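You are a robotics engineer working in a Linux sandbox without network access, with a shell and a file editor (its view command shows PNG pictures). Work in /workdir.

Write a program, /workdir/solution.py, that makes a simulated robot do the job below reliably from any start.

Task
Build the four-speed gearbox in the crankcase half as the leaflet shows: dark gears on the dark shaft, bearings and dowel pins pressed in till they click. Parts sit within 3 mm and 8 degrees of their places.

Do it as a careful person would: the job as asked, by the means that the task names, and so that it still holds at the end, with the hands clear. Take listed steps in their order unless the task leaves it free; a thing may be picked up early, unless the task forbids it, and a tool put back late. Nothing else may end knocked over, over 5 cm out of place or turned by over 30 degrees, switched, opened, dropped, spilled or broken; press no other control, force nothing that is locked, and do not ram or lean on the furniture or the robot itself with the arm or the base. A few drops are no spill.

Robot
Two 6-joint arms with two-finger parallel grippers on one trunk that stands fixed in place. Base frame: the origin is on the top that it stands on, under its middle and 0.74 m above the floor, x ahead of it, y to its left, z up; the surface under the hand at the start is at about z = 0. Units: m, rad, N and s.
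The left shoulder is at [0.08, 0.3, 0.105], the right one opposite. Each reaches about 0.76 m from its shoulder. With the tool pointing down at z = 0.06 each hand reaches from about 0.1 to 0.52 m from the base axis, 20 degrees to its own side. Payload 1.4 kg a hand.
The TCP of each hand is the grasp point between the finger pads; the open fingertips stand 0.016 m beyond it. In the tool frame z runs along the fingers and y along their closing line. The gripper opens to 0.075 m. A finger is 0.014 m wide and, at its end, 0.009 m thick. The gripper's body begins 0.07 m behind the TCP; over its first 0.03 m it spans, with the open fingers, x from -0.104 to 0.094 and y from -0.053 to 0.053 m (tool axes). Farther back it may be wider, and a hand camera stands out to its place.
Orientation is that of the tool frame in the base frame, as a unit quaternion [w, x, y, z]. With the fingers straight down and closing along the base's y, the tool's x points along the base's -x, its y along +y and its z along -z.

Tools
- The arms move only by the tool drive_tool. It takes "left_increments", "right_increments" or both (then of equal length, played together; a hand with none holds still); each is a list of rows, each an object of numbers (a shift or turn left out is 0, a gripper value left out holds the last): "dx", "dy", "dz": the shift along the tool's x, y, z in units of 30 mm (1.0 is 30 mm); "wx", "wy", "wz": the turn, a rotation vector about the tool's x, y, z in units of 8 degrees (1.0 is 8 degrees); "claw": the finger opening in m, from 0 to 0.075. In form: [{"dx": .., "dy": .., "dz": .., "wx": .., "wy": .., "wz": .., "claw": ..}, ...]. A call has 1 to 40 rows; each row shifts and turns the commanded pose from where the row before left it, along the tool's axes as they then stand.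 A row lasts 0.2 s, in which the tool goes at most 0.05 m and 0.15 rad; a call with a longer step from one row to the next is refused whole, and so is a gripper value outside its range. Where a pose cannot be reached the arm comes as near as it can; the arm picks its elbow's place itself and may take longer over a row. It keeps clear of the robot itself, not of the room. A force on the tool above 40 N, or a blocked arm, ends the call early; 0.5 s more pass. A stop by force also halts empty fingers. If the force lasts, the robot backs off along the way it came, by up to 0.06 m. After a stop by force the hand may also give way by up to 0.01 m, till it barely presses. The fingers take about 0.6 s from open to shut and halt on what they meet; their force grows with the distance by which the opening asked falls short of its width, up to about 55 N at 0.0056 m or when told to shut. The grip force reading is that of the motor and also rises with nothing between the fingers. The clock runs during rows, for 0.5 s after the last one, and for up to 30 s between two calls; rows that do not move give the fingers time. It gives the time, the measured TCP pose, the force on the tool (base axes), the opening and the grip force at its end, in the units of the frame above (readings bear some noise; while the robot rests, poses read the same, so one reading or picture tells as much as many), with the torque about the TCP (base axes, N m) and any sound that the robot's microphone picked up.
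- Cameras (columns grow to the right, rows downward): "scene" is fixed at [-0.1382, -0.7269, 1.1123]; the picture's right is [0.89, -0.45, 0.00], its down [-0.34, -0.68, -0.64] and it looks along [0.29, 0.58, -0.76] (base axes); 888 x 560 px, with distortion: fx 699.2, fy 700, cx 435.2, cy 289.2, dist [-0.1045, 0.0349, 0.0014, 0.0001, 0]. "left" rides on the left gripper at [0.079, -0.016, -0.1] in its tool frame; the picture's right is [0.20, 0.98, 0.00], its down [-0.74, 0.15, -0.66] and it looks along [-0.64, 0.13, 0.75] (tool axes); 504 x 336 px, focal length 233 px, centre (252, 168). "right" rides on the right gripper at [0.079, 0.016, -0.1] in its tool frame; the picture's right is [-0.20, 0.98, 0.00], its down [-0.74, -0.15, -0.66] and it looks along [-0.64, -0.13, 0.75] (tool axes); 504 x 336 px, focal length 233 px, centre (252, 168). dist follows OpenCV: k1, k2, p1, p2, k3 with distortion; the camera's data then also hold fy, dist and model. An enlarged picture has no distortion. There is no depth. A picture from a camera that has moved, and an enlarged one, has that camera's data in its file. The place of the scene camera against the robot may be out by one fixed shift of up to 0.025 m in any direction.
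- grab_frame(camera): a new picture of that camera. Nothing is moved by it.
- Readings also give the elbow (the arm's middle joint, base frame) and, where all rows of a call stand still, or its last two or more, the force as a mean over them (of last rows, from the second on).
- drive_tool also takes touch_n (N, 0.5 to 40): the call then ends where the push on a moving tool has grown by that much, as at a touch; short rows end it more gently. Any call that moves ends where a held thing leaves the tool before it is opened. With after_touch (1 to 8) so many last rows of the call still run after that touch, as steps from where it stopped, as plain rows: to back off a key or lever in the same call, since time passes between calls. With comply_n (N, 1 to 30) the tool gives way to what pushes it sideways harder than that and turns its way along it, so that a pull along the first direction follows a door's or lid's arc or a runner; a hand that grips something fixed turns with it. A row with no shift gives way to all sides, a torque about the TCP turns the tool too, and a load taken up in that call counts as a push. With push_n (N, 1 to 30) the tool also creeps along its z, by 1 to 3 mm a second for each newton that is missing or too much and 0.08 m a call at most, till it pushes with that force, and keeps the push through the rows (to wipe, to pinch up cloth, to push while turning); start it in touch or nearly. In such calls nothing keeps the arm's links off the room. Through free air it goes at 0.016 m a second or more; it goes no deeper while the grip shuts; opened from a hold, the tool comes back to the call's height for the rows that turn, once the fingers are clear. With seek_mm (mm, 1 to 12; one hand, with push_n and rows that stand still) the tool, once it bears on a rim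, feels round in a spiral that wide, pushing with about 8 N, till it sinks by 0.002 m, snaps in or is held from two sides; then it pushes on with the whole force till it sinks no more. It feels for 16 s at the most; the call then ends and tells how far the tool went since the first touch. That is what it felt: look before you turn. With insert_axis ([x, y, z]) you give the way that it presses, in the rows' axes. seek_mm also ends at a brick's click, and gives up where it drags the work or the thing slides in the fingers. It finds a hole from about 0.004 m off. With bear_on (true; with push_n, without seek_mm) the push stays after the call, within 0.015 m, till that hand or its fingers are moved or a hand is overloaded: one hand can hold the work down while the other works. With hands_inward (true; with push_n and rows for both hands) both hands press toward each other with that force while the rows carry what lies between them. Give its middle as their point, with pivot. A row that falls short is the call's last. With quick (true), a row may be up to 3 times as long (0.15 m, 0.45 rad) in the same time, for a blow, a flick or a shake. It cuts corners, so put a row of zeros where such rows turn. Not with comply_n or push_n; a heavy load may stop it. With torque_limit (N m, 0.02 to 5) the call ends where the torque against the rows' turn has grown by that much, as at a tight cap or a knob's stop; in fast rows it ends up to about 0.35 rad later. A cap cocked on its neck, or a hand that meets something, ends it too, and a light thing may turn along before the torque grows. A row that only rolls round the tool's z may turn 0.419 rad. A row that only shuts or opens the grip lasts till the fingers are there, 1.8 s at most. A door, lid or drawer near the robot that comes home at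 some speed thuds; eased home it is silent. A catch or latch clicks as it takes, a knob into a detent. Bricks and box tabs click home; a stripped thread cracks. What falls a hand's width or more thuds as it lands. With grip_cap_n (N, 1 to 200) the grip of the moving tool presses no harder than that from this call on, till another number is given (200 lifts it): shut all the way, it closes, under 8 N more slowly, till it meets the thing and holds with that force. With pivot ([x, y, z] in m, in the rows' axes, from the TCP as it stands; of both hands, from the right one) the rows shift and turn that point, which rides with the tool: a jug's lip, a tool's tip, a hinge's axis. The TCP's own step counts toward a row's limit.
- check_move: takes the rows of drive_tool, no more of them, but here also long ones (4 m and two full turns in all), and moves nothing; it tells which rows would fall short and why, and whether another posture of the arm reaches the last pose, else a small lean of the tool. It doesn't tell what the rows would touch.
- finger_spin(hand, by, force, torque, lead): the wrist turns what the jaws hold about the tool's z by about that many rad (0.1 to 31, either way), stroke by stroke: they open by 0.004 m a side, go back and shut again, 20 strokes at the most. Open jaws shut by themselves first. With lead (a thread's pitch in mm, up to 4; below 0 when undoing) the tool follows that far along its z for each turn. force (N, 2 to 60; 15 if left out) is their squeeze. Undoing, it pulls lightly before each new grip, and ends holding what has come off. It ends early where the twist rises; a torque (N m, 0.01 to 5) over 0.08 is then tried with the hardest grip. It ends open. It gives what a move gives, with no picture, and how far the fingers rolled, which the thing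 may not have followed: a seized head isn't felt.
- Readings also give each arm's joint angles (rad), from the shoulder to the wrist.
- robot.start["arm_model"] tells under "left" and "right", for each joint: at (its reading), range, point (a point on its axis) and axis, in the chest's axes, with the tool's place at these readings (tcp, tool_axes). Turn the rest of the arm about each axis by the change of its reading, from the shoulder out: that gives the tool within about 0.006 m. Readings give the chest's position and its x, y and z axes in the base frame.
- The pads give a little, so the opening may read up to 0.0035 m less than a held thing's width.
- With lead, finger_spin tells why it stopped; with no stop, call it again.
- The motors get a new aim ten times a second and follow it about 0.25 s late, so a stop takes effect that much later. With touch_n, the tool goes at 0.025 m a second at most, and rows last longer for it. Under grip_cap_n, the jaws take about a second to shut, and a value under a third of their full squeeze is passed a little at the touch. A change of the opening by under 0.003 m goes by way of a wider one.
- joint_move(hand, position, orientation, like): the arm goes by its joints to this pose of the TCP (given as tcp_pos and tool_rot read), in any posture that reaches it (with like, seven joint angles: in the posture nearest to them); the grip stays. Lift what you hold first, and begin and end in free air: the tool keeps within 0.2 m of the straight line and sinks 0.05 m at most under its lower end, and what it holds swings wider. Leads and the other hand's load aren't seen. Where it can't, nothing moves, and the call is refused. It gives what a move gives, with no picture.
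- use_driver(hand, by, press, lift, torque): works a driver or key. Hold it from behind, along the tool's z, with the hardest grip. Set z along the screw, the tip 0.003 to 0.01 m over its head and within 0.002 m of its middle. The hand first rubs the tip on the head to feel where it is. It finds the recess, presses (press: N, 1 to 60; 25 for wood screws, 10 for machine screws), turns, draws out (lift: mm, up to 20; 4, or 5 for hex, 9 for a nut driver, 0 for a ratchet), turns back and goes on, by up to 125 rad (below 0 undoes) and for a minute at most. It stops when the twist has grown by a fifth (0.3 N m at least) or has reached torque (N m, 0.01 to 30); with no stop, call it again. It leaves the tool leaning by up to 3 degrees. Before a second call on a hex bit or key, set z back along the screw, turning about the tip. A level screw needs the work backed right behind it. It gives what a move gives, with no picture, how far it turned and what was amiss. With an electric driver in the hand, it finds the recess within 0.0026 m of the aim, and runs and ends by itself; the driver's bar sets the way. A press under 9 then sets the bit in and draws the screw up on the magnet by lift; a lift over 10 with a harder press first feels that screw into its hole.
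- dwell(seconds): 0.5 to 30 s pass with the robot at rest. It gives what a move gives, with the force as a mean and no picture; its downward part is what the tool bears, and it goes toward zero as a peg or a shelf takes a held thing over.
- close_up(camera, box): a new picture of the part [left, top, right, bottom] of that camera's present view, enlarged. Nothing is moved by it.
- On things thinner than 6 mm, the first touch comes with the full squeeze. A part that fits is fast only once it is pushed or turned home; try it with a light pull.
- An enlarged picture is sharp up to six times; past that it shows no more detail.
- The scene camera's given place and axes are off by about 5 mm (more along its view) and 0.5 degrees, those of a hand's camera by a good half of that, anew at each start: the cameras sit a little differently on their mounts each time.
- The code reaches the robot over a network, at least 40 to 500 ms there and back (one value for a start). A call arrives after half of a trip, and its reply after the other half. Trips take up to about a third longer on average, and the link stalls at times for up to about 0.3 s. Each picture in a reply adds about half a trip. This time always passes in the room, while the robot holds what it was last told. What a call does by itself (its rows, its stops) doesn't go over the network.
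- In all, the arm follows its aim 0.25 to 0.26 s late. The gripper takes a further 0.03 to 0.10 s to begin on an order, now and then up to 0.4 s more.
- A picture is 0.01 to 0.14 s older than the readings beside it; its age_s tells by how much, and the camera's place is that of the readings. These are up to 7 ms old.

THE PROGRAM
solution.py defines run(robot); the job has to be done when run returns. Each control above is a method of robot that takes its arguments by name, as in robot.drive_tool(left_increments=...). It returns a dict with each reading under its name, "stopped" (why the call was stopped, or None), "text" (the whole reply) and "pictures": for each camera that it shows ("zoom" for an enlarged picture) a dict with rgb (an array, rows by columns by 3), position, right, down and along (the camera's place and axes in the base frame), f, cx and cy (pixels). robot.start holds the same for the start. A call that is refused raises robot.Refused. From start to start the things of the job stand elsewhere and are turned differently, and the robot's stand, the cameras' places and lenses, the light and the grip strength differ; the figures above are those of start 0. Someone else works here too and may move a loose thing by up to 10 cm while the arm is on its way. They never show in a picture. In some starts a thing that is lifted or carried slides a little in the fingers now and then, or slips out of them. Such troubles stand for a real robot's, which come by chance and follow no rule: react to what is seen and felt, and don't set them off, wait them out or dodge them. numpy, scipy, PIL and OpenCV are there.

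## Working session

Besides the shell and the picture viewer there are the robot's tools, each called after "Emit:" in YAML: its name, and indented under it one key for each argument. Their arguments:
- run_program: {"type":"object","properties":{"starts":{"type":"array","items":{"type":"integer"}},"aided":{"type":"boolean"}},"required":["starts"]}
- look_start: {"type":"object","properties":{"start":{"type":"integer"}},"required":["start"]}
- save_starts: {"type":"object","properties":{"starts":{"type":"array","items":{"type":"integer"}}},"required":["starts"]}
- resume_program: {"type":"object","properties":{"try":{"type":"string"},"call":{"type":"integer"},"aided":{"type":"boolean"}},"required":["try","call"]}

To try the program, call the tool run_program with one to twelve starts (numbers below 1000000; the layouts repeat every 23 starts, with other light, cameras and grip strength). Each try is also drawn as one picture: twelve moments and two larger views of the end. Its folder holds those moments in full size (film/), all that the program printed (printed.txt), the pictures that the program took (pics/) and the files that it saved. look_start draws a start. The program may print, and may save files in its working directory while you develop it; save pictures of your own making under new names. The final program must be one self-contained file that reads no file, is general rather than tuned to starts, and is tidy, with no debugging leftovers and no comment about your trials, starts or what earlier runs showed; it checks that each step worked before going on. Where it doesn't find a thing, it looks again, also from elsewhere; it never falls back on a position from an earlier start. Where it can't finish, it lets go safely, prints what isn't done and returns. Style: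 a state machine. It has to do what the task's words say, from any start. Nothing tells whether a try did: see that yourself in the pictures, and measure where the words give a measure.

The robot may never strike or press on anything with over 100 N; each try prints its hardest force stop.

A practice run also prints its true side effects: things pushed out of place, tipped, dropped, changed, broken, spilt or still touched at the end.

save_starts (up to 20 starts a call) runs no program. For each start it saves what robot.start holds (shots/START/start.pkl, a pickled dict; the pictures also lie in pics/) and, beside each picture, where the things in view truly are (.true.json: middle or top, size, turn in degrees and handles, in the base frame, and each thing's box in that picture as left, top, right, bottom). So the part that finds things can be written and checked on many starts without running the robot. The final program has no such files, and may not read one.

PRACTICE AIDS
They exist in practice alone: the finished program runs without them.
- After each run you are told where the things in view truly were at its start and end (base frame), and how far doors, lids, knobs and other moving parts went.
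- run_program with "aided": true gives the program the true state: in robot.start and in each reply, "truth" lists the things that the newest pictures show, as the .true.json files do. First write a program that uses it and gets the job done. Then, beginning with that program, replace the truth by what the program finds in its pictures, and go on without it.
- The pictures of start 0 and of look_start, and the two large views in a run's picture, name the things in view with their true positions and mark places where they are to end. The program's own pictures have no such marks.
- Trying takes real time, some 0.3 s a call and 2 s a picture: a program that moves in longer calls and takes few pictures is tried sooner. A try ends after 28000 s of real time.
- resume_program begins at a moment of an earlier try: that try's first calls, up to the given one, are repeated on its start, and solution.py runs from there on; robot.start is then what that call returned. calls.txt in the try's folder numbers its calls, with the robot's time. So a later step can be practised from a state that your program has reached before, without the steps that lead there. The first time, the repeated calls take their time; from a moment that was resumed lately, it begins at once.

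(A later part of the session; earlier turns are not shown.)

```bash
cd /workdir; wc -l src/*.py dev/hooks.py; ls runs | tail -20; ls dev
```

```text
   100 src/a_geometry.py
   123 src/b_shapes.py
   229 src/c_vision.py
   241 src/d_parts.py
   373 src/e_arm.py
   265 src/f_planner.py
   168 src/g_choice.py
   242 src/h_search.py
   164 src/i_hand.py
   561 src/j_job.py
   169 dev/hooks.py
  2635 total
014_start3
014_start4
014_start5
014_start6
014_start7
014_start8
014_start9
015_start0
015_start1
015_start10
015_start11
015_start2
015_start3
015_start4
015_start5
015_start6
015_start7
015_start8
015_start9
016_start0
a.png
b.png
ba0.pkl
ba1.pkl
ba2.pkl
ba3.pkl
build.py
c1.py
cases.pkl
common.py
data.py
drops.py
e2.py
e3.py
e4.py
ed.py
extra.py
g1.py
g2.py
g3.py
g4.py
g5.py
g6.py
g7.py
g8.py
hooks.py
ins.py
k0.py
k1.py
k2.py
k3.py
k4.py
k5.py
k6.py
k7.py
k8.py
leaflet.png
lib0.py
m1.png
mock.py
mont.py
o1.txt
o2.txt
obs.pkl
ov.py
p1.py
p2.py
plot.py
probe1.py
probe2.py
pv.py
q.py
rect.py
s1.py
s2.py
s3.py
s4.py
s5.py
s6.py
sm.py
st.py
t1.py
t2.py
t3.py
t4.py
t5.py
t6.py
t7.py
t8.py
t9.py
u1.py
v1.py
v2.py
vis0.py
w1.py
w10.py
w11.py
w2.py
w3.py
w4.py
w5.py
w6.py
w7.py
w8.py
w9.py
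x1.py
x10.py
x11.py
x12.py
x13.py
x2.py
x3.py
x4.py
x5.py
x6.py
x7.py
x8.py
x9.py
```

```bash
cd /workdir; cat src/h_search.py
```

```text
# ---------------------------------------------------------------- finding parts

GRID = 4 * MM
LEAST_EVIDENCE = {name: 12 if name == "dowel pin" else 35 for name in KINDS}
STANDING_SPREAD = [3 * MM, 3 * MM, 4 * MM, 0.6 * DEG, 0.6 * DEG, 1]
LYING_SPREAD = [4 * MM, 6 * MM, 8 * MM, 8 * DEG, 1 * DEG, 1]
FREE_SPREAD = [8 * MM, 8 * MM, 8 * MM, 15 * DEG, 15 * DEG, 1]


def tint_marks(view, kind, frame):
    """The points of a part at which the view should show a tint, in the part's frame, and that tint."""
    eye = apply(inverse(frame), view.eye)
    if not stands(frame) and (kind.tall or unit(eye)[2] < 0.3):
        return np.outer([0.2, 0.4, 0.6, 0.8], kind.shape.height * UP), TINTS[kind.flank]
    hidden = kind.shape.hides(kind.marks, eye, -0.3 * MM)
    return kind.marks if kind.tall or hidden.all() else kind.marks[~hidden], TINTS[kind.tint]


def tint_scores(view, kind, stance, places):
    """For parts in a stance at these places: is the kind's tint at its marks, and not beside its outline?"""
    shape, axis, feet = kind.shape, stance[:3, 2], places + stance[:3, 3]
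    aside = unit(np.cross(feet - view.eye, axis))[:, None]
    away = np.cross(axis, aside)
    drums = shape.drums[:3] if kind.tall else shape.drums[-1:]
    beside = [(side * (radius + 5 * MM), 0, height) for radius, low, high in drums
              for height in np.arange(high - 2 * MM, low, -25 * MM) for side in (-1, 1)]
    if stands(stance):
        beside += [(0, drums[0][0] + 6 * MM, shape.height), (0, -shape.radius - 6 * MM, 0)]
    else:
        beside += [(0, 0, shape.height + 9 * MM), (0, 0, -9 * MM)]
    beside = np.array(beside)
    outside = feet[:, None] + beside[:, :1] * aside + beside[:, 1:2] * away + beside[:, 2:] * axis
    marks, tint = tint_marks(view, kind, pose(places.mean(0)) @ stance)
    return view.tinted(places[:, None] + apply(stance, marks), tint).mean(1) * (1 - view.tinted(outside, tint).mean(1))


def outline_evidence(shape, fit):
    return max(fit.quality - 0.45, 0) * fit.count * shape.spacing / MM


def weigh(view, kind, fit):
    """The evidence that a fit gives for a kind of part: outline explained, as far as the tint agrees."""
    whole = len(kind.shape.edges(apply(inverse(fit.frame), view.eye))[0])
    marks, tint = tint_marks(view, kind, fit.frame)
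    marks = apply(fit.frame, marks)
    marks = marks[view.sees(marks)]
    if fit.count < 0.55 * whole or not len(marks):
        return 0.0
    return outline_evidence(kind.shape, fit) * np.interp(view.tinted(marks[None], tint).mean(), [0.15, 0.25, 0.6], [0, 0.6, 1])


def convincing(part):
    return part.evidence > 2.5 * LEAST_EVIDENCE[part.name]


def slewed(part, angles):
    """The part's frame, turned on the bench about its middle."""
    return list(pose(part.place) @ about(2, np.array(angles)) @ pose(-part.place) @ part.frame)


def examine(view, part):
    """The part as the view shows it near where it is supposed to rest."""
    shape, frame = part.shape, part.frame
    if part.propped:
        fit = locate(view, shape, frame, FREE_SPREAD, 8 * MM, starts=variants(view, shape, frame, 8 * DEG, 0.04))
    elif part.standing:
        fit = locate(view, shape, frame, STANDING_SPREAD, 8 * MM, 2, level=True)
    else:
        fit = locate(view, shape, frame, LYING_SPREAD, 12 * MM, 3, True, slewed(part, np.arange(-8, 9, 2) * DEG))
    origin = fit.frame[:3, 3] if part.propped else view.on_plane(view.project(fit.frame[:3, 3]), frame[2, 3])
    brightness = np.median(sample(view.rgb, view.project(apply(fit.frame, part.kind.marks))[None]))
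    return replace(part, frame=part.resting(pose(origin, fit.frame[:3, :3])), evidence=weigh(view, part.kind, fit),
                   brightness=float(brightness))


def rivals(part, names):
    """What else a part might be: one that lies the other way round, or a ring or gear of much the same size."""
    if part.kind.tall:
        ends_swapped = pose(part.shape.middle) @ about(0, np.pi) @ pose(-part.shape.middle)
        turned = part.frame @ ends_swapped if part.propped else slewed(part, [np.pi])[0]
        return [] if part.standing else [replace(part, frame=turned)]
    return [replace(part, name=name) for name in names if name != part.name and part.standing
            and not KINDS[name].tall and abs(KINDS[name].shape.radius - part.shape.radius) < 5 * MM]


def in_view(view, parts, count):
    """The likeliest of these parts that are not hidden."""
    return [part for part in distinct(parts, 0.3) if view.sees(apply(part.frame, [0.8 * part.shape.height * UP]))[0]][:count]


def tint_suspects(view, region, name, stances):
    """Where in a region (a grid of places on the bench) the tints suggest a part in one of these stances."""
    kind, shown = KINDS[name], view.contains(view.project(region + 0.02 * UP), -10)
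    if not shown.any():
        return []
    scores = np.zeros((len(stances), *shown.shape), np.float32)
    for layer, stance in zip(scores, stances):
        layer[shown] = np.concatenate([tint_scores(view, kind, stance, places)
                                       for places in np.array_split(region[shown], min(4, shown.sum()))])
        layer[:] = 0.5 * layer + 0.5 * cv2.blur(layer, (3, 3))
    best = scores.max(0)
    peaks = np.argwhere((best >= cv2.dilate(best, np.ones((7, 7)))) & (best > 0.2))
    return in_view(view, [Part(name, pose(region[i, j]) @ stances[scores[:, i, j].argmax()], best[i, j]) for i, j in peaks], 7)


def outline_suspects(view, name, anchors, radius):
    """Where within a radius of these frames the edges suggest a part, the likeliest first."""
    kind = KINDS[name]
    hits = [hit for anchor in anchors if view.contains(view.project(apply(anchor, kind.shape.middle)), -30)
            for hit in slide(view, kind.shape, anchor, radius, 2, level=True, whole=True)]
    hits.sort(key=lambda hit: -hit[0])
    return [Part(name, frame, score * (0.3 + tint_scores(view, kind, frame, np.zeros((1, 3)))[0])) for score, frame in hits[:150]]


def suspects(view, region, name, stances):
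    anchors = [pose(place) @ stance for place in region[11::22, 11::22].reshape(-1, 3) for stance in stances]
    return distinct(tint_suspects(view, region, name, stances) + in_view(view, outline_suspects(view, name, anchors, 0.05), 3), 0.1)


def propped_suspects(view, region, name, bench):
    """Where the edges suggest a part that has come to rest in any pose on or against something."""
    shape, places = KINDS[name].shape, region[4::8, 4::8].reshape(-1, 3)
    places = places[bench.room(places) < max(shape.radius, shape.height / 2)]
    places[:, 2] = bench.support(places, 5 * MM)
    step = 9 * DEG if shape.height > 0.05 else 22 * DEG
    turns = [about(2, yaw) @ about(1, tip) @ pose(-shape.middle) for tip in np.array([4, 25, 48, 70, 90]) * DEG
             for yaw in np.arange(0, 2 * np.pi, step / np.sin(tip))]
    turns = [raised(turn, -np.min(part_balls(shape, turn) @ [0, 0, 1, -1])) for turn in turns]
    parts = outline_suspects(view, name, [pose(place) @ turn for place in places[places[:, 2] < 0.13] for turn in turns], 0.02)
    return [replace(part, propped=True) for part in in_view(view, [part for part in parts if bench.bears(part)], 6)]


def detect(look, view, region, bench, names, known, lost):
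    """The parts of these kinds that a view shows in a region, the doubtful ones checked by a closer look. The lost kinds
    may have fallen over, and a find may turn out to be of another known kind."""
    parts = [part for name in names for part in suspects(view, region, name, [pose(HOLDER_FOOT * UP * (name in IN_HOLDER))])]
    for name in lost.intersection(names):
        parts += suspects(view, region, name, about(2, np.arange(0, 360, 12) * DEG) @ KINDS[name].lying)
        parts += suspects(view, region, name, [np.eye(4)]) if name in IN_HOLDER else []
    parts = [examine(view, part) for part in parts if part.name not in lost or bench.bears(part)]
    finds = confirmed(look, view, [replace(part, propped=part.name in lost and bench.props(part)) for part in parts], known)
    for name in lost.intersection(names).difference(find.name for find in finds if convincing(find)):
        hunted = confirmed(look, view, [examine(view, part) for part in propped_suspects(view, region, name, bench)], [])
        finds += [find for find in hunted if bench.bears(find)]
    return distinct(finds)


def confirmed(look, view, parts, known):
    """Those of these parts or of their rivals that hold up, where need be in an enlarged picture."""
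    finds = []
    for part in distinct([part for part in parts if part.evidence > 0.4 * LEAST_EVIDENCE[part.name]])[:12]:
        sure = convincing(part) and part.tidy
        closer = view if sure else look(box(part.frame, part.shape.radius + 0.012, part.shape.height))
        finds += [examine(closer, other) for other in (part, *rivals(part, known))]
    return distinct([find for find in finds if find.evidence > LEAST_EVIDENCE[find.name] * (1 if find.tidy else 1.6)])


def distinct(parts, share=1.0):
    """Of parts that claim the same place, the one with the most evidence; share scales the room that each takes."""
    kept = []
    for part in sorted(parts, key=lambda part: -part.evidence):
        if all(np.linalg.norm(part.place - other.place) > share * (part.shape.radius + other.shape.radius)
               for other in kept):
            kept.append(part)
    return kept


def paired(shafts):
    """The two shafts that stand side by side in their holder, the darker one as the main shaft."""
    pairs = [(a, b) for a in shafts for b in shafts
             if a.brightness < b.brightness and abs(np.linalg.norm(a.place - b.place) - HOLDER_PITCH) < 7 * MM]
    pair = max(pairs, key=lambda pair: pair[0].evidence * pair[1].evidence, default=())
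    return [Part(name, shaft.frame, shaft.evidence, shaft.brightness) for name, shaft in zip(IN_HOLDER, pair)]


def grid(low, high):
    """Places on the bench between two corners."""
    return np.stack(np.meshgrid(np.arange(low[0], high[0], GRID), np.arange(low[1], high[1], GRID), [0.0]), -1)[:, :, 0]


def box(frame, radius, height):
    return apply(frame, [(x, y, z) for x in (-radius, radius) for y in (-radius, radius) for z in (0, height)])


def beam(start, end, radius):
    return post(radius, np.linalg.norm(end - start) / MM), pose(start, swing(UP, unit(end - start)))


class Lookout:
    """The scene camera. The bench frame is its frame, levelled by the case."""
    CASE_SPREAD = [0.02, 0.02, 0.02, 1 * DEG, 1 * DEG, 0.1]
    CARD_SPREAD = [0.02, 0.02, 3 * MM, 0.6 * DEG, 1 * DEG, 2 * DEG]
    SPAN = 0.165

    def __init__(self, robot, bench):
        self.robot, self.bench = robot, bench
        self.whole = View(robot.start["pictures"]["scene"])

    def look(self, points=None):
        view = take_picture(self.robot, "scene", self.whole, points)
        view.pose = self.whole.pose
        view.blockers = [beam(np.zeros(3), UP, 30)]
        for arm in self.bench.arms:
            frames = links(arm.side, arm.joints)
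            chain = [shoulder(arm.side) * [1, 1, 0]] + [frame[:3, 3] for frame in frames]
            view.blockers += [beam(start, end, 48) for start, end in zip(chain, chain[1:])]
        return view

    def find_case(self):
        """Finds the case and levels the camera by it; tells whether it was seen."""
        view = self.look()
        anchors = [pose([x, y, 0]) @ about(2, yaw * DEG) for x in (0.28, 0.44) for y in np.arange(-0.56, 0.5, 0.16)
                   for yaw in range(-24, 25, 6)]
        anchors = [frame for frame in anchors if view.contains(view.project(frame[:3, 3]))]
        hits = sorted((hit for frame in anchors for hit in slide(view, CASE, frame, 0.09, 2, level=True)),
                      key=lambda hit: -hit[0])
        fits = [refine(view, CASE, frame, self.CASE_SPREAD, 2) for _, frame in hits[:10]]
        if not fits:
            return False
        frame = max(fits, key=lambda fit: (fit.quality - 0.45) * fit.count).frame
        fit = refine(self.look(box(frame @ pose(CASE.middle), 0.1, 0)), CASE, frame, self.CASE_SPREAD, 6)
        if fit.quality < 0.55 or fit.count < 300:
            return False
        self.bench.case = upright(raised(fit.frame, -fit.frame[2, 3]))
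        self.whole.pose = self.bench.case @ inverse(fit.frame) @ self.whole.pose
        return True

    def find_card(self):
        """Finds the leaflet's card behind the case; tells whether it was seen."""
        view = self.look()
        starts = [pose(self.bench.case[:3, 3] + [x, y, 0]) for x in (0.15, 0.185, 0.22) for y in np.linspace(-0.06, 0.06, 5)]
        hits = sorted((hit for frame in starts for hit in slide(view, CARD, frame, 0.025, 3, level=True)),
                      key=lambda hit: -hit[0])
        fits = [refine(view, CARD, frame, self.CARD_SPREAD, reach) for _, frame in hits[:10] for reach in (4, 8)]
        fit = max(fits, key=lambda fit: fit.quality, default=Fit(starts[0]))
        self.bench.card = upright(raised(fit.frame, -fit.frame[2, 3]))
        return fit.quality > 0.6

    def tiles(self):
        """The middles of enlarged views that cover the bench round the case."""
        middles = [np.array([x, self.bench.case[1, 3] + y, 0]) for x in (0.21, 0.51) for y in (-0.32, 0, 0.32)]
        return [middle for middle in middles if self.whole.contains(self.whole.project(box(pose(middle), 0.1, 0))).any()]
```

```bash
cd /workdir; cat src/a_geometry.py src/b_shapes.py src/c_vision.py
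```

```text
"""Builds the four-speed gearbox in the crankcase half, in the leaflet's order."""
from contextlib import suppress
from dataclasses import dataclass, replace
from enum import Enum, auto
from itertools import product

import cv2
import numpy as np
from scipy.spatial import ConvexHull
from scipy.spatial.transform import Rotation

MM = 0.001
DEG = np.pi / 180
AHEAD, LEFT, UP = np.eye(3)


# ---------------------------------------------------------------- poses

def rotation(vector):
    return cv2.Rodrigues(np.array(vector, float))[0]


def rotation_vector(matrix):
    return Rotation.from_matrix(matrix).as_rotvec()


def pose(position=(0, 0, 0), axes=np.eye(3)):
    result = np.eye(4)
    result[:3, :3], result[:3, 3] = axes, position
    return result


def about(axis, angles):
    """Frames turned about x, y or z (axis 0, 1 or 2), one for each angle."""
    frames = np.tile(np.eye(4), np.shape(angles) + (1, 1))
    i, j = (axis + 1) % 3, (axis + 2) % 3
    frames[..., i, i] = frames[..., j, j] = np.cos(angles)
    frames[..., j, i], frames[..., i, j] = np.sin(angles), -np.sin(angles)
    return frames


def raised(frames, heights):
    """The frames moved straight up, by one height or by one each."""
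    return frames + np.multiply.outer(heights, pose(UP) - np.eye(4))


def inverse(frames):
    return np.linalg.inv(frames)


def apply(frames, points):
    points = np.asarray(points, float)
    shift = frames[..., :3, 3] if points.ndim == 1 else frames[..., None, :3, 3]
    return points @ np.swapaxes(frames[..., :3, :3], -1, -2) + shift


def nudged(frame, twist):
    """The frame shifted and turned along its own axes."""
    return frame @ pose(twist[:3], rotation(twist[3:]))


def twist_between(start, end):
    step = inverse(start) @ end
    return np.r_[step[:3, 3], rotation_vector(step[:3, :3])]


def unit(vectors):
    return vectors / np.maximum(np.linalg.norm(vectors, axis=-1, keepdims=True), 1e-12)


def swing(start, end):
    """The shortest rotation that takes one direction into another."""
    axis = np.cross(start, end)
    return rotation(unit(axis) * np.arctan2(np.linalg.norm(axis), start @ end))


def lean(frame):
    """The angle between a frame's z and the vertical."""
    return np.arccos(np.clip(frame[2, 2], -1, 1))


def upright(frame):
    """The frame with its z swung into the vertical."""
    return pose(frame[:3, 3], swing(frame[:3, 2], UP) @ frame[:3, :3])


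def squared(frame, side):
    """The frame spun about its z till its y points as nearly as it can along a direction."""
    x, y = side @ frame[:3, :2]
    return frame @ about(2, np.arctan2(-x, y))


def heading(vector):
    return np.arctan2(vector[1], vector[0])


def between(start, end, shares):
    """Frames along the straight way from one frame to another."""
    twist = twist_between(start, end)
    return np.array([nudged(start, share * twist) for share in shares])
# ---------------------------------------------------------------- shapes (sizes in mm)

def circle(radius, height, spacing, centre=(0, 0)):
    """Points and tangents round a level circle."""
    count = max(16, int(2 * np.pi * radius / spacing))
    angles = (np.arange(count) + 0.5) * 2 * np.pi / count
    outward = np.stack([np.cos(angles), np.sin(angles), 0 * angles], 1)
    return outward * radius + [*centre, height], np.cross(UP, outward)


def polyline(corners, spacing):
    """Points and tangents evenly spread along a chain of straight lines."""
    corners = np.asarray(corners, float)
    lengths = np.r_[0, np.cumsum(np.linalg.norm(np.diff(corners, axis=0), axis=1))]
    count = max(1, int(round(lengths[-1] / spacing)))
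    stations = (np.arange(count) + 0.5) * lengths[-1] / count
    index = np.searchsorted(lengths, stations) - 1
    tangents = unit(corners[index + 1] - corners[index])
    return corners[index] + tangents * (stations - lengths[index])[:, None], tangents


def joined(curves):
    return np.vstack([points for points, _ in curves]), np.vstack([tangents for _, tangents in curves])


class Convex:
    """The convex hull of some points."""

    def __init__(self, corners):
        self.corners = np.asarray(corners, float) * MM
        self.planes = np.unique(ConvexHull(self.corners).equations.round(7), axis=0)

    def distance(self, points):
        return (points @ self.planes[:, :3].T + self.planes[:, 3]).max(-1)

    def hides(self, points, eye, margin):
        height = points @ self.planes[:, :3].T + self.planes[:, 3] - margin
        rate = (eye - points) @ self.planes[:, :3].T
        crossing = -height / np.where(np.abs(rate) < 1e-12, 1e-12, rate)
        enter = np.where(rate < 0, crossing, 0).max(1)
        leave = np.where(rate >= 0, crossing, 1).min(1)
        return np.maximum(enter, 0) < np.minimum(leave, 1)


class Turned:
    """A body of revolution, from its profile (radius, height) taken from the top inside outward and down."""
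    grain = 0.6 * MM

    def __init__(self, profile, teeth=0, spacing=2.0):
        self.profile = np.array(profile, float) * MM
        self.teeth, self.spacing = teeth, spacing * MM
        self.radius, self.height = self.profile.max(0)
        self.middle = np.array([0, 0, self.height / 2])
        self.drums = [(r0, z1, z0) for (r0, z0), (r1, z1) in zip(self.profile, self.profile[1:])
                      if r0 == r1 and z0 > z1]
        steps = unit(np.diff(self.profile, axis=0))
        normals = np.stack([-steps[:, 1], steps[:, 0]], 1)
        self.rims = []
        for index, (radius, height) in enumerate(self.profile):
            if radius > 0 and not (teeth and radius == self.radius):
                self.rims.append((*circle(radius, height, self.spacing), normals[max(index - 1, 0):index + 1]))
        self.faces = [(side, height, self.tooth_flanks(height)) for side, height in zip((-1, 1), max(self.drums)[1:]) if teeth]

    def tooth_flanks(self, height):
        pitch, flanks = 2 * np.pi / self.teeth, []
        for tooth in range(self.teeth):
            for side in (-1, 1):
                ends = [(self.radius - 3.0 * MM, 0.34), (self.radius, 0.10)]
                flanks.append(polyline([(radius * np.cos((tooth + side * share) * pitch),
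                                         radius * np.sin((tooth + side * share) * pitch), height)
                                        for radius, share in ends], self.spacing))
        return joined(flanks)

    def edges(self, eye):
        curves = []
        for points, tangents, normals in self.rims:
            sight = unit(eye - points)
            facing = (sight * np.cross(tangents, UP)).sum(1)[:, None] * normals[:, 0] + sight[:, 2:] * normals[:, 1]
            keep = facing.max(1) > 0.05
            curves.append((points[keep], tangents[keep]))
        for radius, low, high in self.drums:
            if high - low > 4 * MM and np.hypot(*eye[:2]) > radius and not (self.teeth and radius == self.radius):
                for side in (-1, 1):
                    angle = np.arctan2(eye[1], eye[0]) + side * np.arccos(radius / np.hypot(*eye[:2]))
                    foot = radius * np.array([np.cos(angle), np.sin(angle), 0])
                    curves.append(polyline([foot + low * UP, foot + high * UP], 0.75 * self.spacing))
        points, tangents = joined(curves + [flanks for side, height, flanks in self.faces if side * (eye[2] - height) > 0])
        keep = ~self.hides(points, eye, -0.15 * MM)
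        return points[keep], tangents[keep]

    def hides(self, points, eye, margin):
        ray = eye - points
        a, b = (ray[:, :2] ** 2).sum(1) + 1e-15, (points[:, :2] * ray[:, :2]).sum(1)
        rise = np.where(np.abs(ray[:, 2]) < 1e-9, 1e-9, ray[:, 2])
        hidden = np.zeros(len(points), bool)
        for radius, low, high in self.drums:
            root = np.sqrt(np.maximum(b * b - a * ((points[:, :2] ** 2).sum(1) - (radius + margin) ** 2), 0))
            t0, t1 = (low - margin - points[:, 2]) / rise, (high + margin - points[:, 2]) / rise
            enter = np.maximum(np.maximum((-b - root) / a, np.minimum(t0, t1)), 0)
            hidden |= enter < np.minimum(np.minimum((-b + root) / a, np.maximum(t0, t1)), 1)
        return hidden


def ring(bore, radius, height, chamfer, marks=(), spacing=2.0):
    """A chamfered ring; marks are the radii of circles that show on its face."""
    top = [(r, height) for r in (bore + chamfer, *marks, radius - chamfer)]
    return Turned([(bore, height - chamfer), *top, (radius, height - chamfer), (radius, chamfer)], spacing=spacing)


def post(radius, height):
    return Turned([(0, height), (radius, height), (radius, 0)], spacing=1e3)


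def rounded(corners, inset):
    """The outline of a polygon whose corners (x, y, radius) are rounded, moved inward by inset."""
    corners, outline = np.array(corners, float), []
    for before, (x, y, radius), after in zip(np.roll(corners, 1, 0), corners, np.roll(corners, -1, 0)):
        a, b = unit(before[:2] - (x, y)), unit(after[:2] - (x, y))
        half = np.arccos(a @ b) / 2
        centre = (x, y) + unit(a + b) * radius / np.sin(half)
        angles = np.arctan2(a[0], -a[1]) + np.linspace(0, np.pi - 2 * half, 7)
        outline += list(centre + (radius - inset) * np.stack([np.cos(angles), np.sin(angles)], 1))
    return np.array(outline)
# ---------------------------------------------------------------- fitting shapes to pictures

class View:
    """A picture, its lens, the pose of its camera and what hides things from it."""
    DIRECTIONS = 12

    def __init__(self, picture):
        left, _, right = np.linalg.svd(np.array([picture[key] for key in ("right", "down", "along")], float).T)
        self.pose = pose(picture["position"], left @ right)
        self.focal = np.array([picture["f"], picture.get("fy", picture["f"])], float)
        self.centre = np.array([picture["cx"], picture["cy"]]) - 0.5
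        self.distortion = picture.get("dist")
        self.rgb = np.asarray(picture["rgb"], np.float32)
        self.size = np.array(self.rgb.shape[1::-1])
        self.blockers = []
        self.cache = {}

    @property
    def eye(self):
        return self.pose[:3, 3]

    def distort(self, plane):
        if self.distortion is None:
            return plane
        k1, k2, p1, p2, k3 = self.distortion
        x, y = np.clip(plane[..., 0], -1.3, 1.3), np.clip(plane[..., 1], -1.3, 1.3)
        r2 = x * x + y * y
        gain = 1 + r2 * (k1 + r2 * (k2 + r2 * k3))
        return np.stack([x * gain + 2 * p1 * x * y + p2 * (r2 + 2 * x * x),
                         y * gain + p1 * (r2 + 2 * y * y) + 2 * p2 * x * y], -1)

    def project(self, points):
        local = apply(inverse(self.pose), points)
        return self.distort(local[..., :2] / np.maximum(local[..., 2:], 1e-4)) * self.focal + self.centre

    def on_plane(self, pixels, height):
        """Where the rays through these pixels meet a level plane."""
        wanted = (np.asarray(pixels, float) - self.centre) / self.focal
        plane = wanted
        for _ in range(6):
            plane = plane + wanted - self.distort(plane)
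        rays = np.concatenate([plane, np.ones_like(plane[..., :1])], -1) @ self.pose[:3, :3].T
        return self.eye + rays * (height - self.eye[2]) / np.minimum(rays[..., 2:], -1e-3)

    def scale(self, point):
        """Pixels to a metre at this point."""
        return self.focal[0] / max((point - self.eye) @ self.pose[:3, 2], 0.02)

    def contains(self, pixels, border=2):
        return np.all((pixels >= border) & (pixels < self.size - border - 1), axis=-1)

    def sees(self, points):
        clear = self.contains(self.project(points))
        for shape, frame in self.blockers:
            back = inverse(frame)
            clear &= ~shape.hides(apply(back, points), apply(back, self.eye), 0.7 * MM)
        return clear

    def gradients(self, shrink=1):
        """Colour gradients along x and y and the local brightness, as seven channels."""
        if ("gradients", shrink) not in self.cache:
            image = self.rgb
            if shrink > 1:
                image = cv2.resize(image, None, fx=1 / shrink, fy=1 / shrink, interpolation=cv2.INTER_AREA)
            image = cv2.GaussianBlur(image, (0, 0), 0.8)
            grey = image.mean(2, keepdims=True)
            image = grey + 2 * (image - grey)
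            level = cv2.GaussianBlur(grey, (0, 0), 2.5) + 40
            self.cache["gradients", shrink] = (cv2.Sobel(image, -1, 1, 0, scale=1 / 8),
                                               cv2.Sobel(image, -1, 0, 1, scale=1 / 8), level)
        return self.cache["gradients", shrink]

    def edge_maps(self, shrink):
        """For each direction, how surely an edge with that normal runs by each pixel."""
        if ("maps", shrink) not in self.cache:
            gx, gy, level = self.gradients(shrink)
            xx, xy, yy = (gx * gx).mean(2), (gx * gy).mean(2), (gy * gy).mean(2)
            size = np.sqrt(xx + yy)
            normal = 0.5 * np.arctan2(2 * xy, xx - yy)
            strength = edge_strength(size / level) * np.clip(size / (cv2.dilate(size, np.ones((3, 3))) + 1e-6), 0, 1) ** 3
            maps = []
            for k in range(self.DIRECTIONS):
                match = strength * np.maximum(np.cos(2 * (normal - k * np.pi / self.DIRECTIONS)), 0) ** 3
                maps.append(cv2.GaussianBlur(cv2.dilate(match.astype(np.float32), np.ones((2, 2))), (0, 0), 0.6))
            self.cache["maps", shrink] = np.array(maps)
        return self.cache["maps", shrink]

    def tinted(self, points, tint):
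        """For rows of points, how far the colour at each lies within a tint's ranges."""
        if tint not in self.cache:
            red, green, blue = np.moveaxis(np.log(cv2.GaussianBlur(self.rgb, (0, 0), 0.7) + 12), -1, 0)
            a, b = red - green, blue - green
            self.cache[tint] = ((a > tint[0]) & (a < tint[1]) & (b > tint[2]) & (b < tint[3])).astype(np.float32)
        return sample(self.cache[tint], self.project(points))


def edge_strength(contrast):
    return contrast ** 2 / (contrast ** 2 + 0.018 ** 2)


def sample(image, pixels):
    pixels = pixels.astype(np.float32)
    return cv2.remap(image, pixels[..., 0], pixels[..., 1], cv2.INTER_LINEAR, borderMode=cv2.BORDER_REPLICATE)


def visible_edges(view, shape, frame):
    """The points and directions of the shape's edges that the view shows, in the shape's frame."""
    points, tangents = shape.edges(apply(inverse(frame), view.eye))
    keep = view.sees(apply(frame, points))
    return points[keep], tangents[keep]


def image_edges(view, frame, points, tangents):
    pixels = view.project(apply(frame, points))
    along = unit(view.project(apply(frame, points + 0.1 * MM * tangents)) - pixels)
    return pixels, np.stack([-along[:, 1], along[:, 0]], 1)


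def nearest_edges(view, pixels, normals, reach):
    """Across each outline point, the offset to the likeliest edge and that edge's strength."""
    gx, gy, level = view.gradients()
    steps = np.arange(-np.ceil(2 * reach) - 2, np.ceil(2 * reach) + 3)
    line = pixels[:, None] + steps[None, :, None] * normals[:, None]
    gx, gy, nx, ny = sample(gx, line), sample(gy, line), normals[:, 0, None, None], normals[:, 1, None, None]
    across = np.sqrt(((gx * nx + gy * ny) ** 2).mean(2))
    along = np.sqrt(((gy * nx - gx * ny) ** 2).mean(2))
    before, middle, after = across[:, :-2], across[:, 1:-1], across[:, 2:]
    contrast = middle / sample(level, line)[:, 1:-1]
    strength = edge_strength(contrast) * (middle ** 2 / (middle ** 2 + along[:, 1:-1] ** 2 + 1e-9)) ** 3
    strength *= (middle >= before) & (middle > after)
    offset = steps[1:-1] + np.clip(0.5 * (before - after) / np.minimum(before + after - 2 * middle, -1e-6), -0.5, 0.5)
    best = np.argmax(strength * contrast ** 0.3 * np.exp(-0.5 * (offset / reach) ** 2), axis=1)
    rows = np.arange(len(pixels))
    return offset[rows, best], strength[rows, best]


@dataclass
class Fit:
    """A shape's pose, the share of its visible outline found there, how well the pose is fixed, and the share found
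    of the edges that run in the least supported direction."""
    frame: np.ndarray
    quality: float = 0.0
    count: int = 0
    information: np.ndarray = None
    weakest: float = 0.0


def refine(view, shape, frame, spread, reach, prior=None):
    """Moves a shape until its outline lies on the picture's edges; spread is the prior's uncertainty."""
    prior = frame if prior is None else prior
    stiffness = np.diag(1 / np.asarray(spread, float) ** 2)
    result = Fit(frame)
    for number, width in enumerate(np.r_[np.geomspace(max(reach, 1.2), 1.2, 6), 1.2, 1.2]):
        if number % 3 == 0:
            points, tangents = visible_edges(view, shape, frame)
            if len(points) < 8:
                return result
        pixels, normals = image_edges(view, frame, points, tangents)
        offset, strength = nearest_edges(view, pixels, normals, width)
        strength = strength * view.contains(pixels)
        shifted = view.project(apply(frame, points + 1e-5 * np.eye(3)[:, None]))
        shift = ((shifted - pixels) * normals).sum(-1).T / 1e-5
        slope = np.hstack([shift, np.cross(points, shift)])
        step, pull = np.zeros(6), stiffness @ twist_between(frame, prior)
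        for _ in range(3):
            weight = strength / (1 + ((offset - slope @ step) / width) ** 2) ** 2 / width ** 2
            information = slope.T @ (weight[:, None] * slope) * min(1.0, 80 / len(offset))
            push = slope.T @ (weight * offset) * min(1.0, 80 / len(offset))
            step = np.linalg.solve(information + stiffness, push + pull)
        frame = nudged(frame, step)
        found = strength * np.exp(-0.5 * ((offset - slope @ step) / 1.2) ** 2)
        shares = np.linalg.solve(normals.T @ normals + np.eye(2), normals.T @ (found[:, None] * normals))
        result = Fit(frame, float(found.mean()), len(offset), information, float(np.linalg.eigvals(shares).real.min()))
    return result


def slide(view, shape, frame, radius, count, level=False, whole=False):
    """Slides the outline, or what is in view of it, over the picture by up to radius (m), across the view or level;
    gives the best scores and their frames. In a whole outline, rare directions count for more than common ones."""
    points, tangents = shape.edges(apply(inverse(frame), view.eye)) if whole else visible_edges(view, shape, frame)
    if len(points) < 12:
        return []
    middle = apply(frame, shape.middle)
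    scale = view.scale(middle)
    shrink = int(np.clip(round(scale * shape.grain), 1, 4))
    every = max(1, len(points) // 150)
    pixels, normals = image_edges(view, frame, points[::every], tangents[::every])
    maps = view.edge_maps(shrink)
    span = int(np.ceil(radius * scale / shrink))
    bins = np.rint(np.arctan2(normals[:, 1], normals[:, 0]) / np.pi * view.DIRECTIONS).astype(int) % view.DIRECTIONS
    weights = np.maximum(np.bincount(bins, minlength=view.DIRECTIONS), 1) ** (-0.6 if whole else 0.0)
    totals = np.zeros((view.DIRECTIONS, 2 * span + 1, 2 * span + 1), np.float32)
    for (x, y), k in zip(((pixels + 0.5) / shrink + 0.5).astype(int).tolist(), bins.tolist()):
        x0, y0 = max(x - span, 0), max(y - span, 0)
        patch = maps[k, y0:max(y + span + 1, 0), x0:max(x + span + 1, 0)]
        x0, y0 = x0 - x + span, y0 - y + span
        totals[k, y0:y0 + patch.shape[0], x0:x0 + patch.shape[1]] += patch
    total = np.tensordot(weights / weights[bins].sum(), totals, 1)
    rows, columns = np.nonzero(total >= cv2.dilate(total, np.ones((5, 5))))
    hits = []
    for index in np.argsort(-total[rows, columns])[:count]:
        shift = np.array([columns[index] - span, rows[index] - span]) * shrink
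        move = view.on_plane(view.project(middle) + shift, middle[2]) - middle if level \
            else view.pose[:3, :2] @ shift / scale
        hits.append((total[rows[index], columns[index]], pose(move) @ frame))
    return hits


def variants(view, shape, frame, angle, share):
    """The frame, also tipped toward the camera and spun by an angle, and nearer or farther by a share."""
    middle, steps = apply(frame, shape.middle), (0, -1, 1)
    return [pose(middle + (middle - view.eye) * share * far, rotation(view.pose[:3, 0] * angle * tip))
            @ pose(-middle) @ frame @ about(2, angle * spin) for far in steps for tip in steps for spin in steps]


def locate(view, shape, frame, spread, radius, tries=3, level=False, starts=None):
    """Finds a shape within radius (m) of a frame or of other starts, whichever way its teeth stand."""
    spins = np.arange(4) * np.pi / 2 / shape.teeth if shape.teeth else [0.0]
    hits = [hit for start in starts or [frame] for spin in spins
            for hit in slide(view, shape, start @ about(2, spin), radius, tries, level)]
    hits.sort(key=lambda hit: -hit[0])
    reach = 2.0 * np.clip(round(view.scale(apply(frame, shape.middle)) * shape.grain), 1, 4)
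    fits = [refine(view, shape, start, spread, reach, frame @ about(2, twist_between(frame, start)[5]))
            for _, start in hits[:tries]]
    best = max(fits, key=lambda fit: fit.quality, default=Fit(frame))
    if best.quality > 0.35 and not level:
        prior = frame @ about(2, twist_between(frame, best.frame)[5])
        best = max(best, refine(view, shape, best.frame, spread, 1.5 * reach, prior), key=lambda fit: fit.quality)
    return best
```

```bash
cd /workdir; cat src/d_parts.py
```

```text
# ---------------------------------------------------------------- the kit (sizes in mm)

def gear(teeth):
    tip = 0.75 * teeth + 1.5
    collar = [(15.2, 10)] if tip > 19 else []
    return Turned([(8.8, 14.24), (9.56, 15), (11.74, 15), (12.45, 13.9), (12.45, 10), *collar, (tip, 10), (tip, 0),
                   (9.2, 0)], teeth)


def rod(radius, top, chamfer):
    return [(0, top), (radius - chamfer, top), (radius, top - chamfer)]


def pinion(radius, hub, teeth, spigot):
    tip = 0.75 * teeth + 1.5
    return [(radius, 24), (hub, 24), (hub, 19), (tip, 19), (tip, 9), (spigot, 9), (spigot, 1)]


# Ranges of log(red / green) and log(blue / green).
TINTS = {"grey": (-0.1, 0.17, -0.3, 0.12), "orange": (0.12, 1.2, -0.9, -0.05), "red": (0.4, 2.0, -0.6, 0.15),
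         "yellow": (-0.12, 0.33, -2.5, -0.4), "blue": (-1.5, -0.05, 0.15, 1.5), "bronze": (0.1, 0.9, -1.5, -0.42)}


@dataclass
class Kind:
    """A kind of part: the width and fingertip height of its grip, the circles (radius, height) that show its tint,
    and the tint of its flank. Its weight and how it lies when it has fallen over follow from its shape."""
    shape: Turned
    width: float
    grip: float
    tint: str
    marks: list
    flank: str = "grey"

    def __post_init__(self):
        self.width, self.grip = self.width * MM, self.grip * MM
        self.marks = np.vstack([circle(radius, height, np.inf)[0][::2] for radius, height in self.marks]) * MM
        self.tall = self.shape.height > 2 * self.shape.radius
        radii, lows, highs = np.array(self.shape.drums).T
        volumes = np.pi * (radii ** 2 - self.shape.profile[0, 0] ** 2) * (highs - lows)
        self.weight = min(STEEL * volumes.sum(), 3.0)
        balance, angles = np.average((lows + highs) / 2, weights=volumes), np.arange(80, 100, 0.25) * DEG
        radii, heights = self.shape.profile.T
        levels = (np.outer(np.sin(angles), radii) + np.outer(np.cos(angles), balance - heights)).max(1)
        self.lying = pose(levels.min() * UP) @ about(1, angles[np.argmin(levels)]) @ pose(-balance * UP)


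def gear_kind(teeth, tint):
    return Kind(gear(teeth), 1.5 * teeth - 1, 2.5, tint, [(13.9, 10)] if teeth > 20 else [(12.45, 12)])


STEEL = 77e3
SHANK = [(5, 35), (5, 60), (5, 85)]
KINDS = {
    "bearing": Kind(ring(7.7, 16, 9, 0.8, marks=(10.0, 13.7)), 32, 4.3, "orange", [(11.85, 9)]),
    "main shaft": Kind(Turned(rod(8.5, 96, 1.4) + pinion(8.5, 10, 14, 7.4), 14), 17, 76, "grey", SHANK),
    "counter shaft": Kind(Turned(rod(8.5, 96, 1.4) + [(8.5, 9), (7.4, 9), (7.4, 1)]), 17, 76, "grey", SHANK),
    "kick shaft": Kind(Turned(rod(7, 109, 1.3) + pinion(7, 10.4, 22, 6), 22), 14, 85, "yellow", SHANK,
                       "yellow"),
    "white bright gear": gear_kind(40, "grey"),
    "red bright gear": gear_kind(34, "red"),
    "red dark gear": gear_kind(20, "red"),
    "yellow bright gear": gear_kind(30, "yellow"),
    "yellow dark gear": gear_kind(24, "yellow"),
    "blue bright gear": gear_kind(26, "blue"),
    "blue dark gear": gear_kind(28, "blue"),
    "spacer ring": Kind(ring(8.8, 13, 10, 0.8), 26, 2.5, "grey", [(10.9, 10)]),
    "bronze bush": Kind(ring(8.8, 12, 14, 0.8), 24, 3, "bronze", [(8.8, 11), (10.4, 14), (12, 8)], "bronze"),
    "shift drum": Kind(Turned(rod(6, 81, 1.1) + [(6, 69), (15, 69), (16, 68), (16, 9), (6, 9), (6, 1)]), 32, 52,
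                       "grey", [(11, 69), (10, 45)]),
    "dowel pin": Kind(Turned(rod(5, 22, 1.2) + [(5, 1.2)], spacing=1.0), 10, 13, "grey", [(2, 22)]),
}
HOLDER_FOOT, HOLDER_PITCH = 6 * MM, 55 * MM
IN_HOLDER = ("main shaft", "counter shaft")


def stands(frame):
    return lean(frame) < 45 * DEG


@dataclass(eq=False)
class Part:
    """A part where it was last seen, and how much speaks for it. A propped part rests on more than the bench."""
    name: str
    frame: np.ndarray
    evidence: float = 0.0
    brightness: float = 0.0
    propped: bool = False

    @property
    def kind(self):
        return KINDS[self.name]

    @property
    def shape(self):
        return self.kind.shape

    @property
    def standing(self):
        return stands(self.frame)

    @property
    def tidy(self):
        return self.standing and not self.propped

    @property
    def in_holder(self):
        return self.name in IN_HOLDER and self.tidy and self.frame[2, 3] > 0

    @property
    def place(self):
        return apply(self.frame, self.shape.middle) * [1, 1, 0]

    @property
    def seat(self):
        """The part's frame, whichever way the part is spun about its axis."""
        return squared(self.frame, LEFT if self.standing else np.cross(UP, self.frame[:3, 2]))

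    def resting(self, frame):
        """The pose nearest to a frame in which the part rests, at the height at which it stood."""
        if self.propped:
            return frame
        axis, grip = frame[:3, 2], self.kind.grip * UP
        rest = pose(self.frame[2, 3] * UP) if stands(frame) else about(2, heading(axis)) @ self.kind.lying
        return pose(rest[:3, 3] + (apply(frame, grip) - apply(rest, grip)) * [1, 1, 0],
                    swing(axis, rest[:3, 2]) @ frame[:3, :3])


class Card:
    """The leaflet's card. Its frame lies on the bench under the middle of its lower edge; it leans back along x."""
    WIDTH, DEPTH, LOW, HIGH = 420, 151, 14, 270
    middle = np.array([DEPTH, 0, LOW + HIGH]) / 2 * MM
    grain, teeth = 2 * MM, 0

    def __init__(self):
        left, right = ([(0, y, self.LOW), (self.DEPTH, y, self.HIGH)] for y in (self.WIDTH / 2, -self.WIDTH / 2))
        corners = np.array([*left, *right[::-1], left[0]])
        self.outline = polyline(corners * MM, 6 * MM)
        self.hides = Convex(np.vstack([corners, corners * [1, 1, 0]])).hides

    def edges(self, eye):
        return self.outline


class Case:
    """The crankcase half. Its frame lies on the bench under the counter shaft, with y toward the main shaft."""
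    FLOOR, SEAT, RIM, WALL = 26.0, 35.0, 51.0, 4.95
    CORNERS = [(-48.95, -75.85, 27), (54.4, -79.4, 27), (79.6, -1.95, 27), (69.2, 85.6, 27), (-49, 94.1, 27)]
    HOLES = {"main": (0, 40.5, SEAT, 16.35, 20.35), "counter": (0, 0, SEAT, 16.35, 20.35),
             "kick": (0, -47, SEAT, 6.25, 13), "drum": (48, 28.3, SEAT, 6.25, 13),
             "near pin": (-30, 90.3, RIM, 5.15, 9.5), "far pin": (50.1, -67.7, RIM, 5.15, 9.5)}
    BOARD = (14.3, 7, 81.3, 110, 19)
    middle = np.array([12, 7, 43]) * MM
    grain, teeth = 1.2 * MM, 0

    def __init__(self):
        outer, inner = rounded(self.CORNERS, 0), rounded(self.CORNERS, self.WALL)
        self.hull = Convex([(x, y, z) for x, y in outer for z in (0, self.RIM - 0.8)])
        x, y, half_x, half_y, top = self.BOARD
        self.board = Convex(list(product((x - half_x, x + half_x), (y - half_y, y + half_y), (-1, top - 1))))
        self.window = Convex([(x, y, z) for x, y in inner for z in (0, 100)])
        self.collars = [(ring(bore, radius, 3, 0.9, spacing=2.5), np.array([x, y, top - 3]) * MM)
                        for x, y, top, bore, radius in self.HOLES.values()]
        self.bosses = [(post(radius, self.SEAT - 2.2), np.array([x, y, 0]) * MM)
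                       for x, y, top, _, radius in self.HOLES.values() if top == self.SEAT]
        loops = [np.c_[line, np.full(len(line), self.RIM)] * MM for line in (outer, inner)]
        points, tangents = joined([polyline(np.vstack([loop, loop[:1]]), 3 * MM) for loop in loops])
        keep = np.all([np.hypot(*(points - foot)[:, :2].T) > collar.radius for collar, foot in self.collars], 0)
        self.rim = points[keep], tangents[keep]
        self.outline = rounded(self.CORNERS, self.WALL / 2)[np.arange(35) % 7 % 3 == 0]

    def edges(self, eye):
        curves = [self.rim]
        for collar, foot in self.collars:
            points, tangents = collar.edges(eye - foot)
            keep = points[:, 2] > 1.5 * MM
            points = points + foot
            if foot[2] < self.SEAT * MM:
                keep &= self.through_window(points, eye, 0.0)
            else:
                in_wall = (self.hull.distance(points * [1, 1, 0.5]) < 0) & (self.window.distance(points) > 0)
                keep &= ~in_wall | (np.hypot(*(points - foot)[:, :2].T) < 7 * MM)
            curves.append((points[keep], tangents[keep]))
        return joined(curves)

    def through_window(self, points, eye, margin):
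        share = (self.RIM * MM - points[:, 2:]) / np.maximum(eye[2] - points[:, 2:], 1e-6)
        return self.window.distance(points + np.maximum(share, 0) * (eye - points)) < -margin

    def hides(self, points, eye, margin):
        open_to_view = self.through_window(points, eye, margin) & (points[:, 2] > (self.FLOOR - 5) * MM)
        for boss, foot in self.bosses:
            open_to_view &= ~boss.hides(points - foot, eye - foot, margin)
        return self.hull.hides(points, eye, margin) & ~open_to_view | self.board.hides(points, eye, margin)

    def spot(self, hole, height):
        return pose(np.array([*self.HOLES[hole][:2], height]) * MM)


CASE, CARD = Case(), Card()


@dataclass
class Step:
    """One part of the leaflet: the heights of its foot when home and where it first meets its hole or shaft."""
    kind: str
    hole: str
    home: float
    entry: float
    pressed: bool = False

    @property
    def threaded(self):
        return self.entry > Case.RIM

    @property
    def spot(self):
        return CASE.spot(self.hole, self.home)

    @property
    def depth(self):
        return (self.entry - self.home) * MM

    @property
    def leeway(self):
        """How far above its home the part may be let go."""
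        return 0.03 if self.threaded else {"bearing": 8.5, "dowel pin": 3}.get(self.kind, 2) * MM


def leaflet_steps():
    floor, top = Case.FLOOR, Case.FLOOR + 96
    steps = [Step("bearing", hole, floor, Case.SEAT, pressed=True) for hole in ("main", "counter")]
    steps += [Step(hole + " shaft", hole, floor, Case.SEAT) for hole in ("main", "counter")]
    steps += [Step("white bright gear", "counter", floor + 9, top), Step("kick shaft", "kick", floor, Case.SEAT)]
    for colour, height in (("red", 24), ("yellow", 39), ("blue", 54)):
        steps += [Step(colour + " dark gear", "main", floor + height, top),
                  Step(colour + " bright gear", "counter", floor + height, top)]
    for kind, height in (("spacer ring", 69), ("bronze bush", 79)):
        steps += [Step(kind, hole, floor + height, top) for hole in ("main", "counter")]
    steps.append(Step("shift drum", "drum", floor, Case.SEAT))
    return steps + [Step("dowel pin", hole, Case.RIM - 10, Case.RIM, pressed=True) for hole in ("near pin", "far pin")]
```

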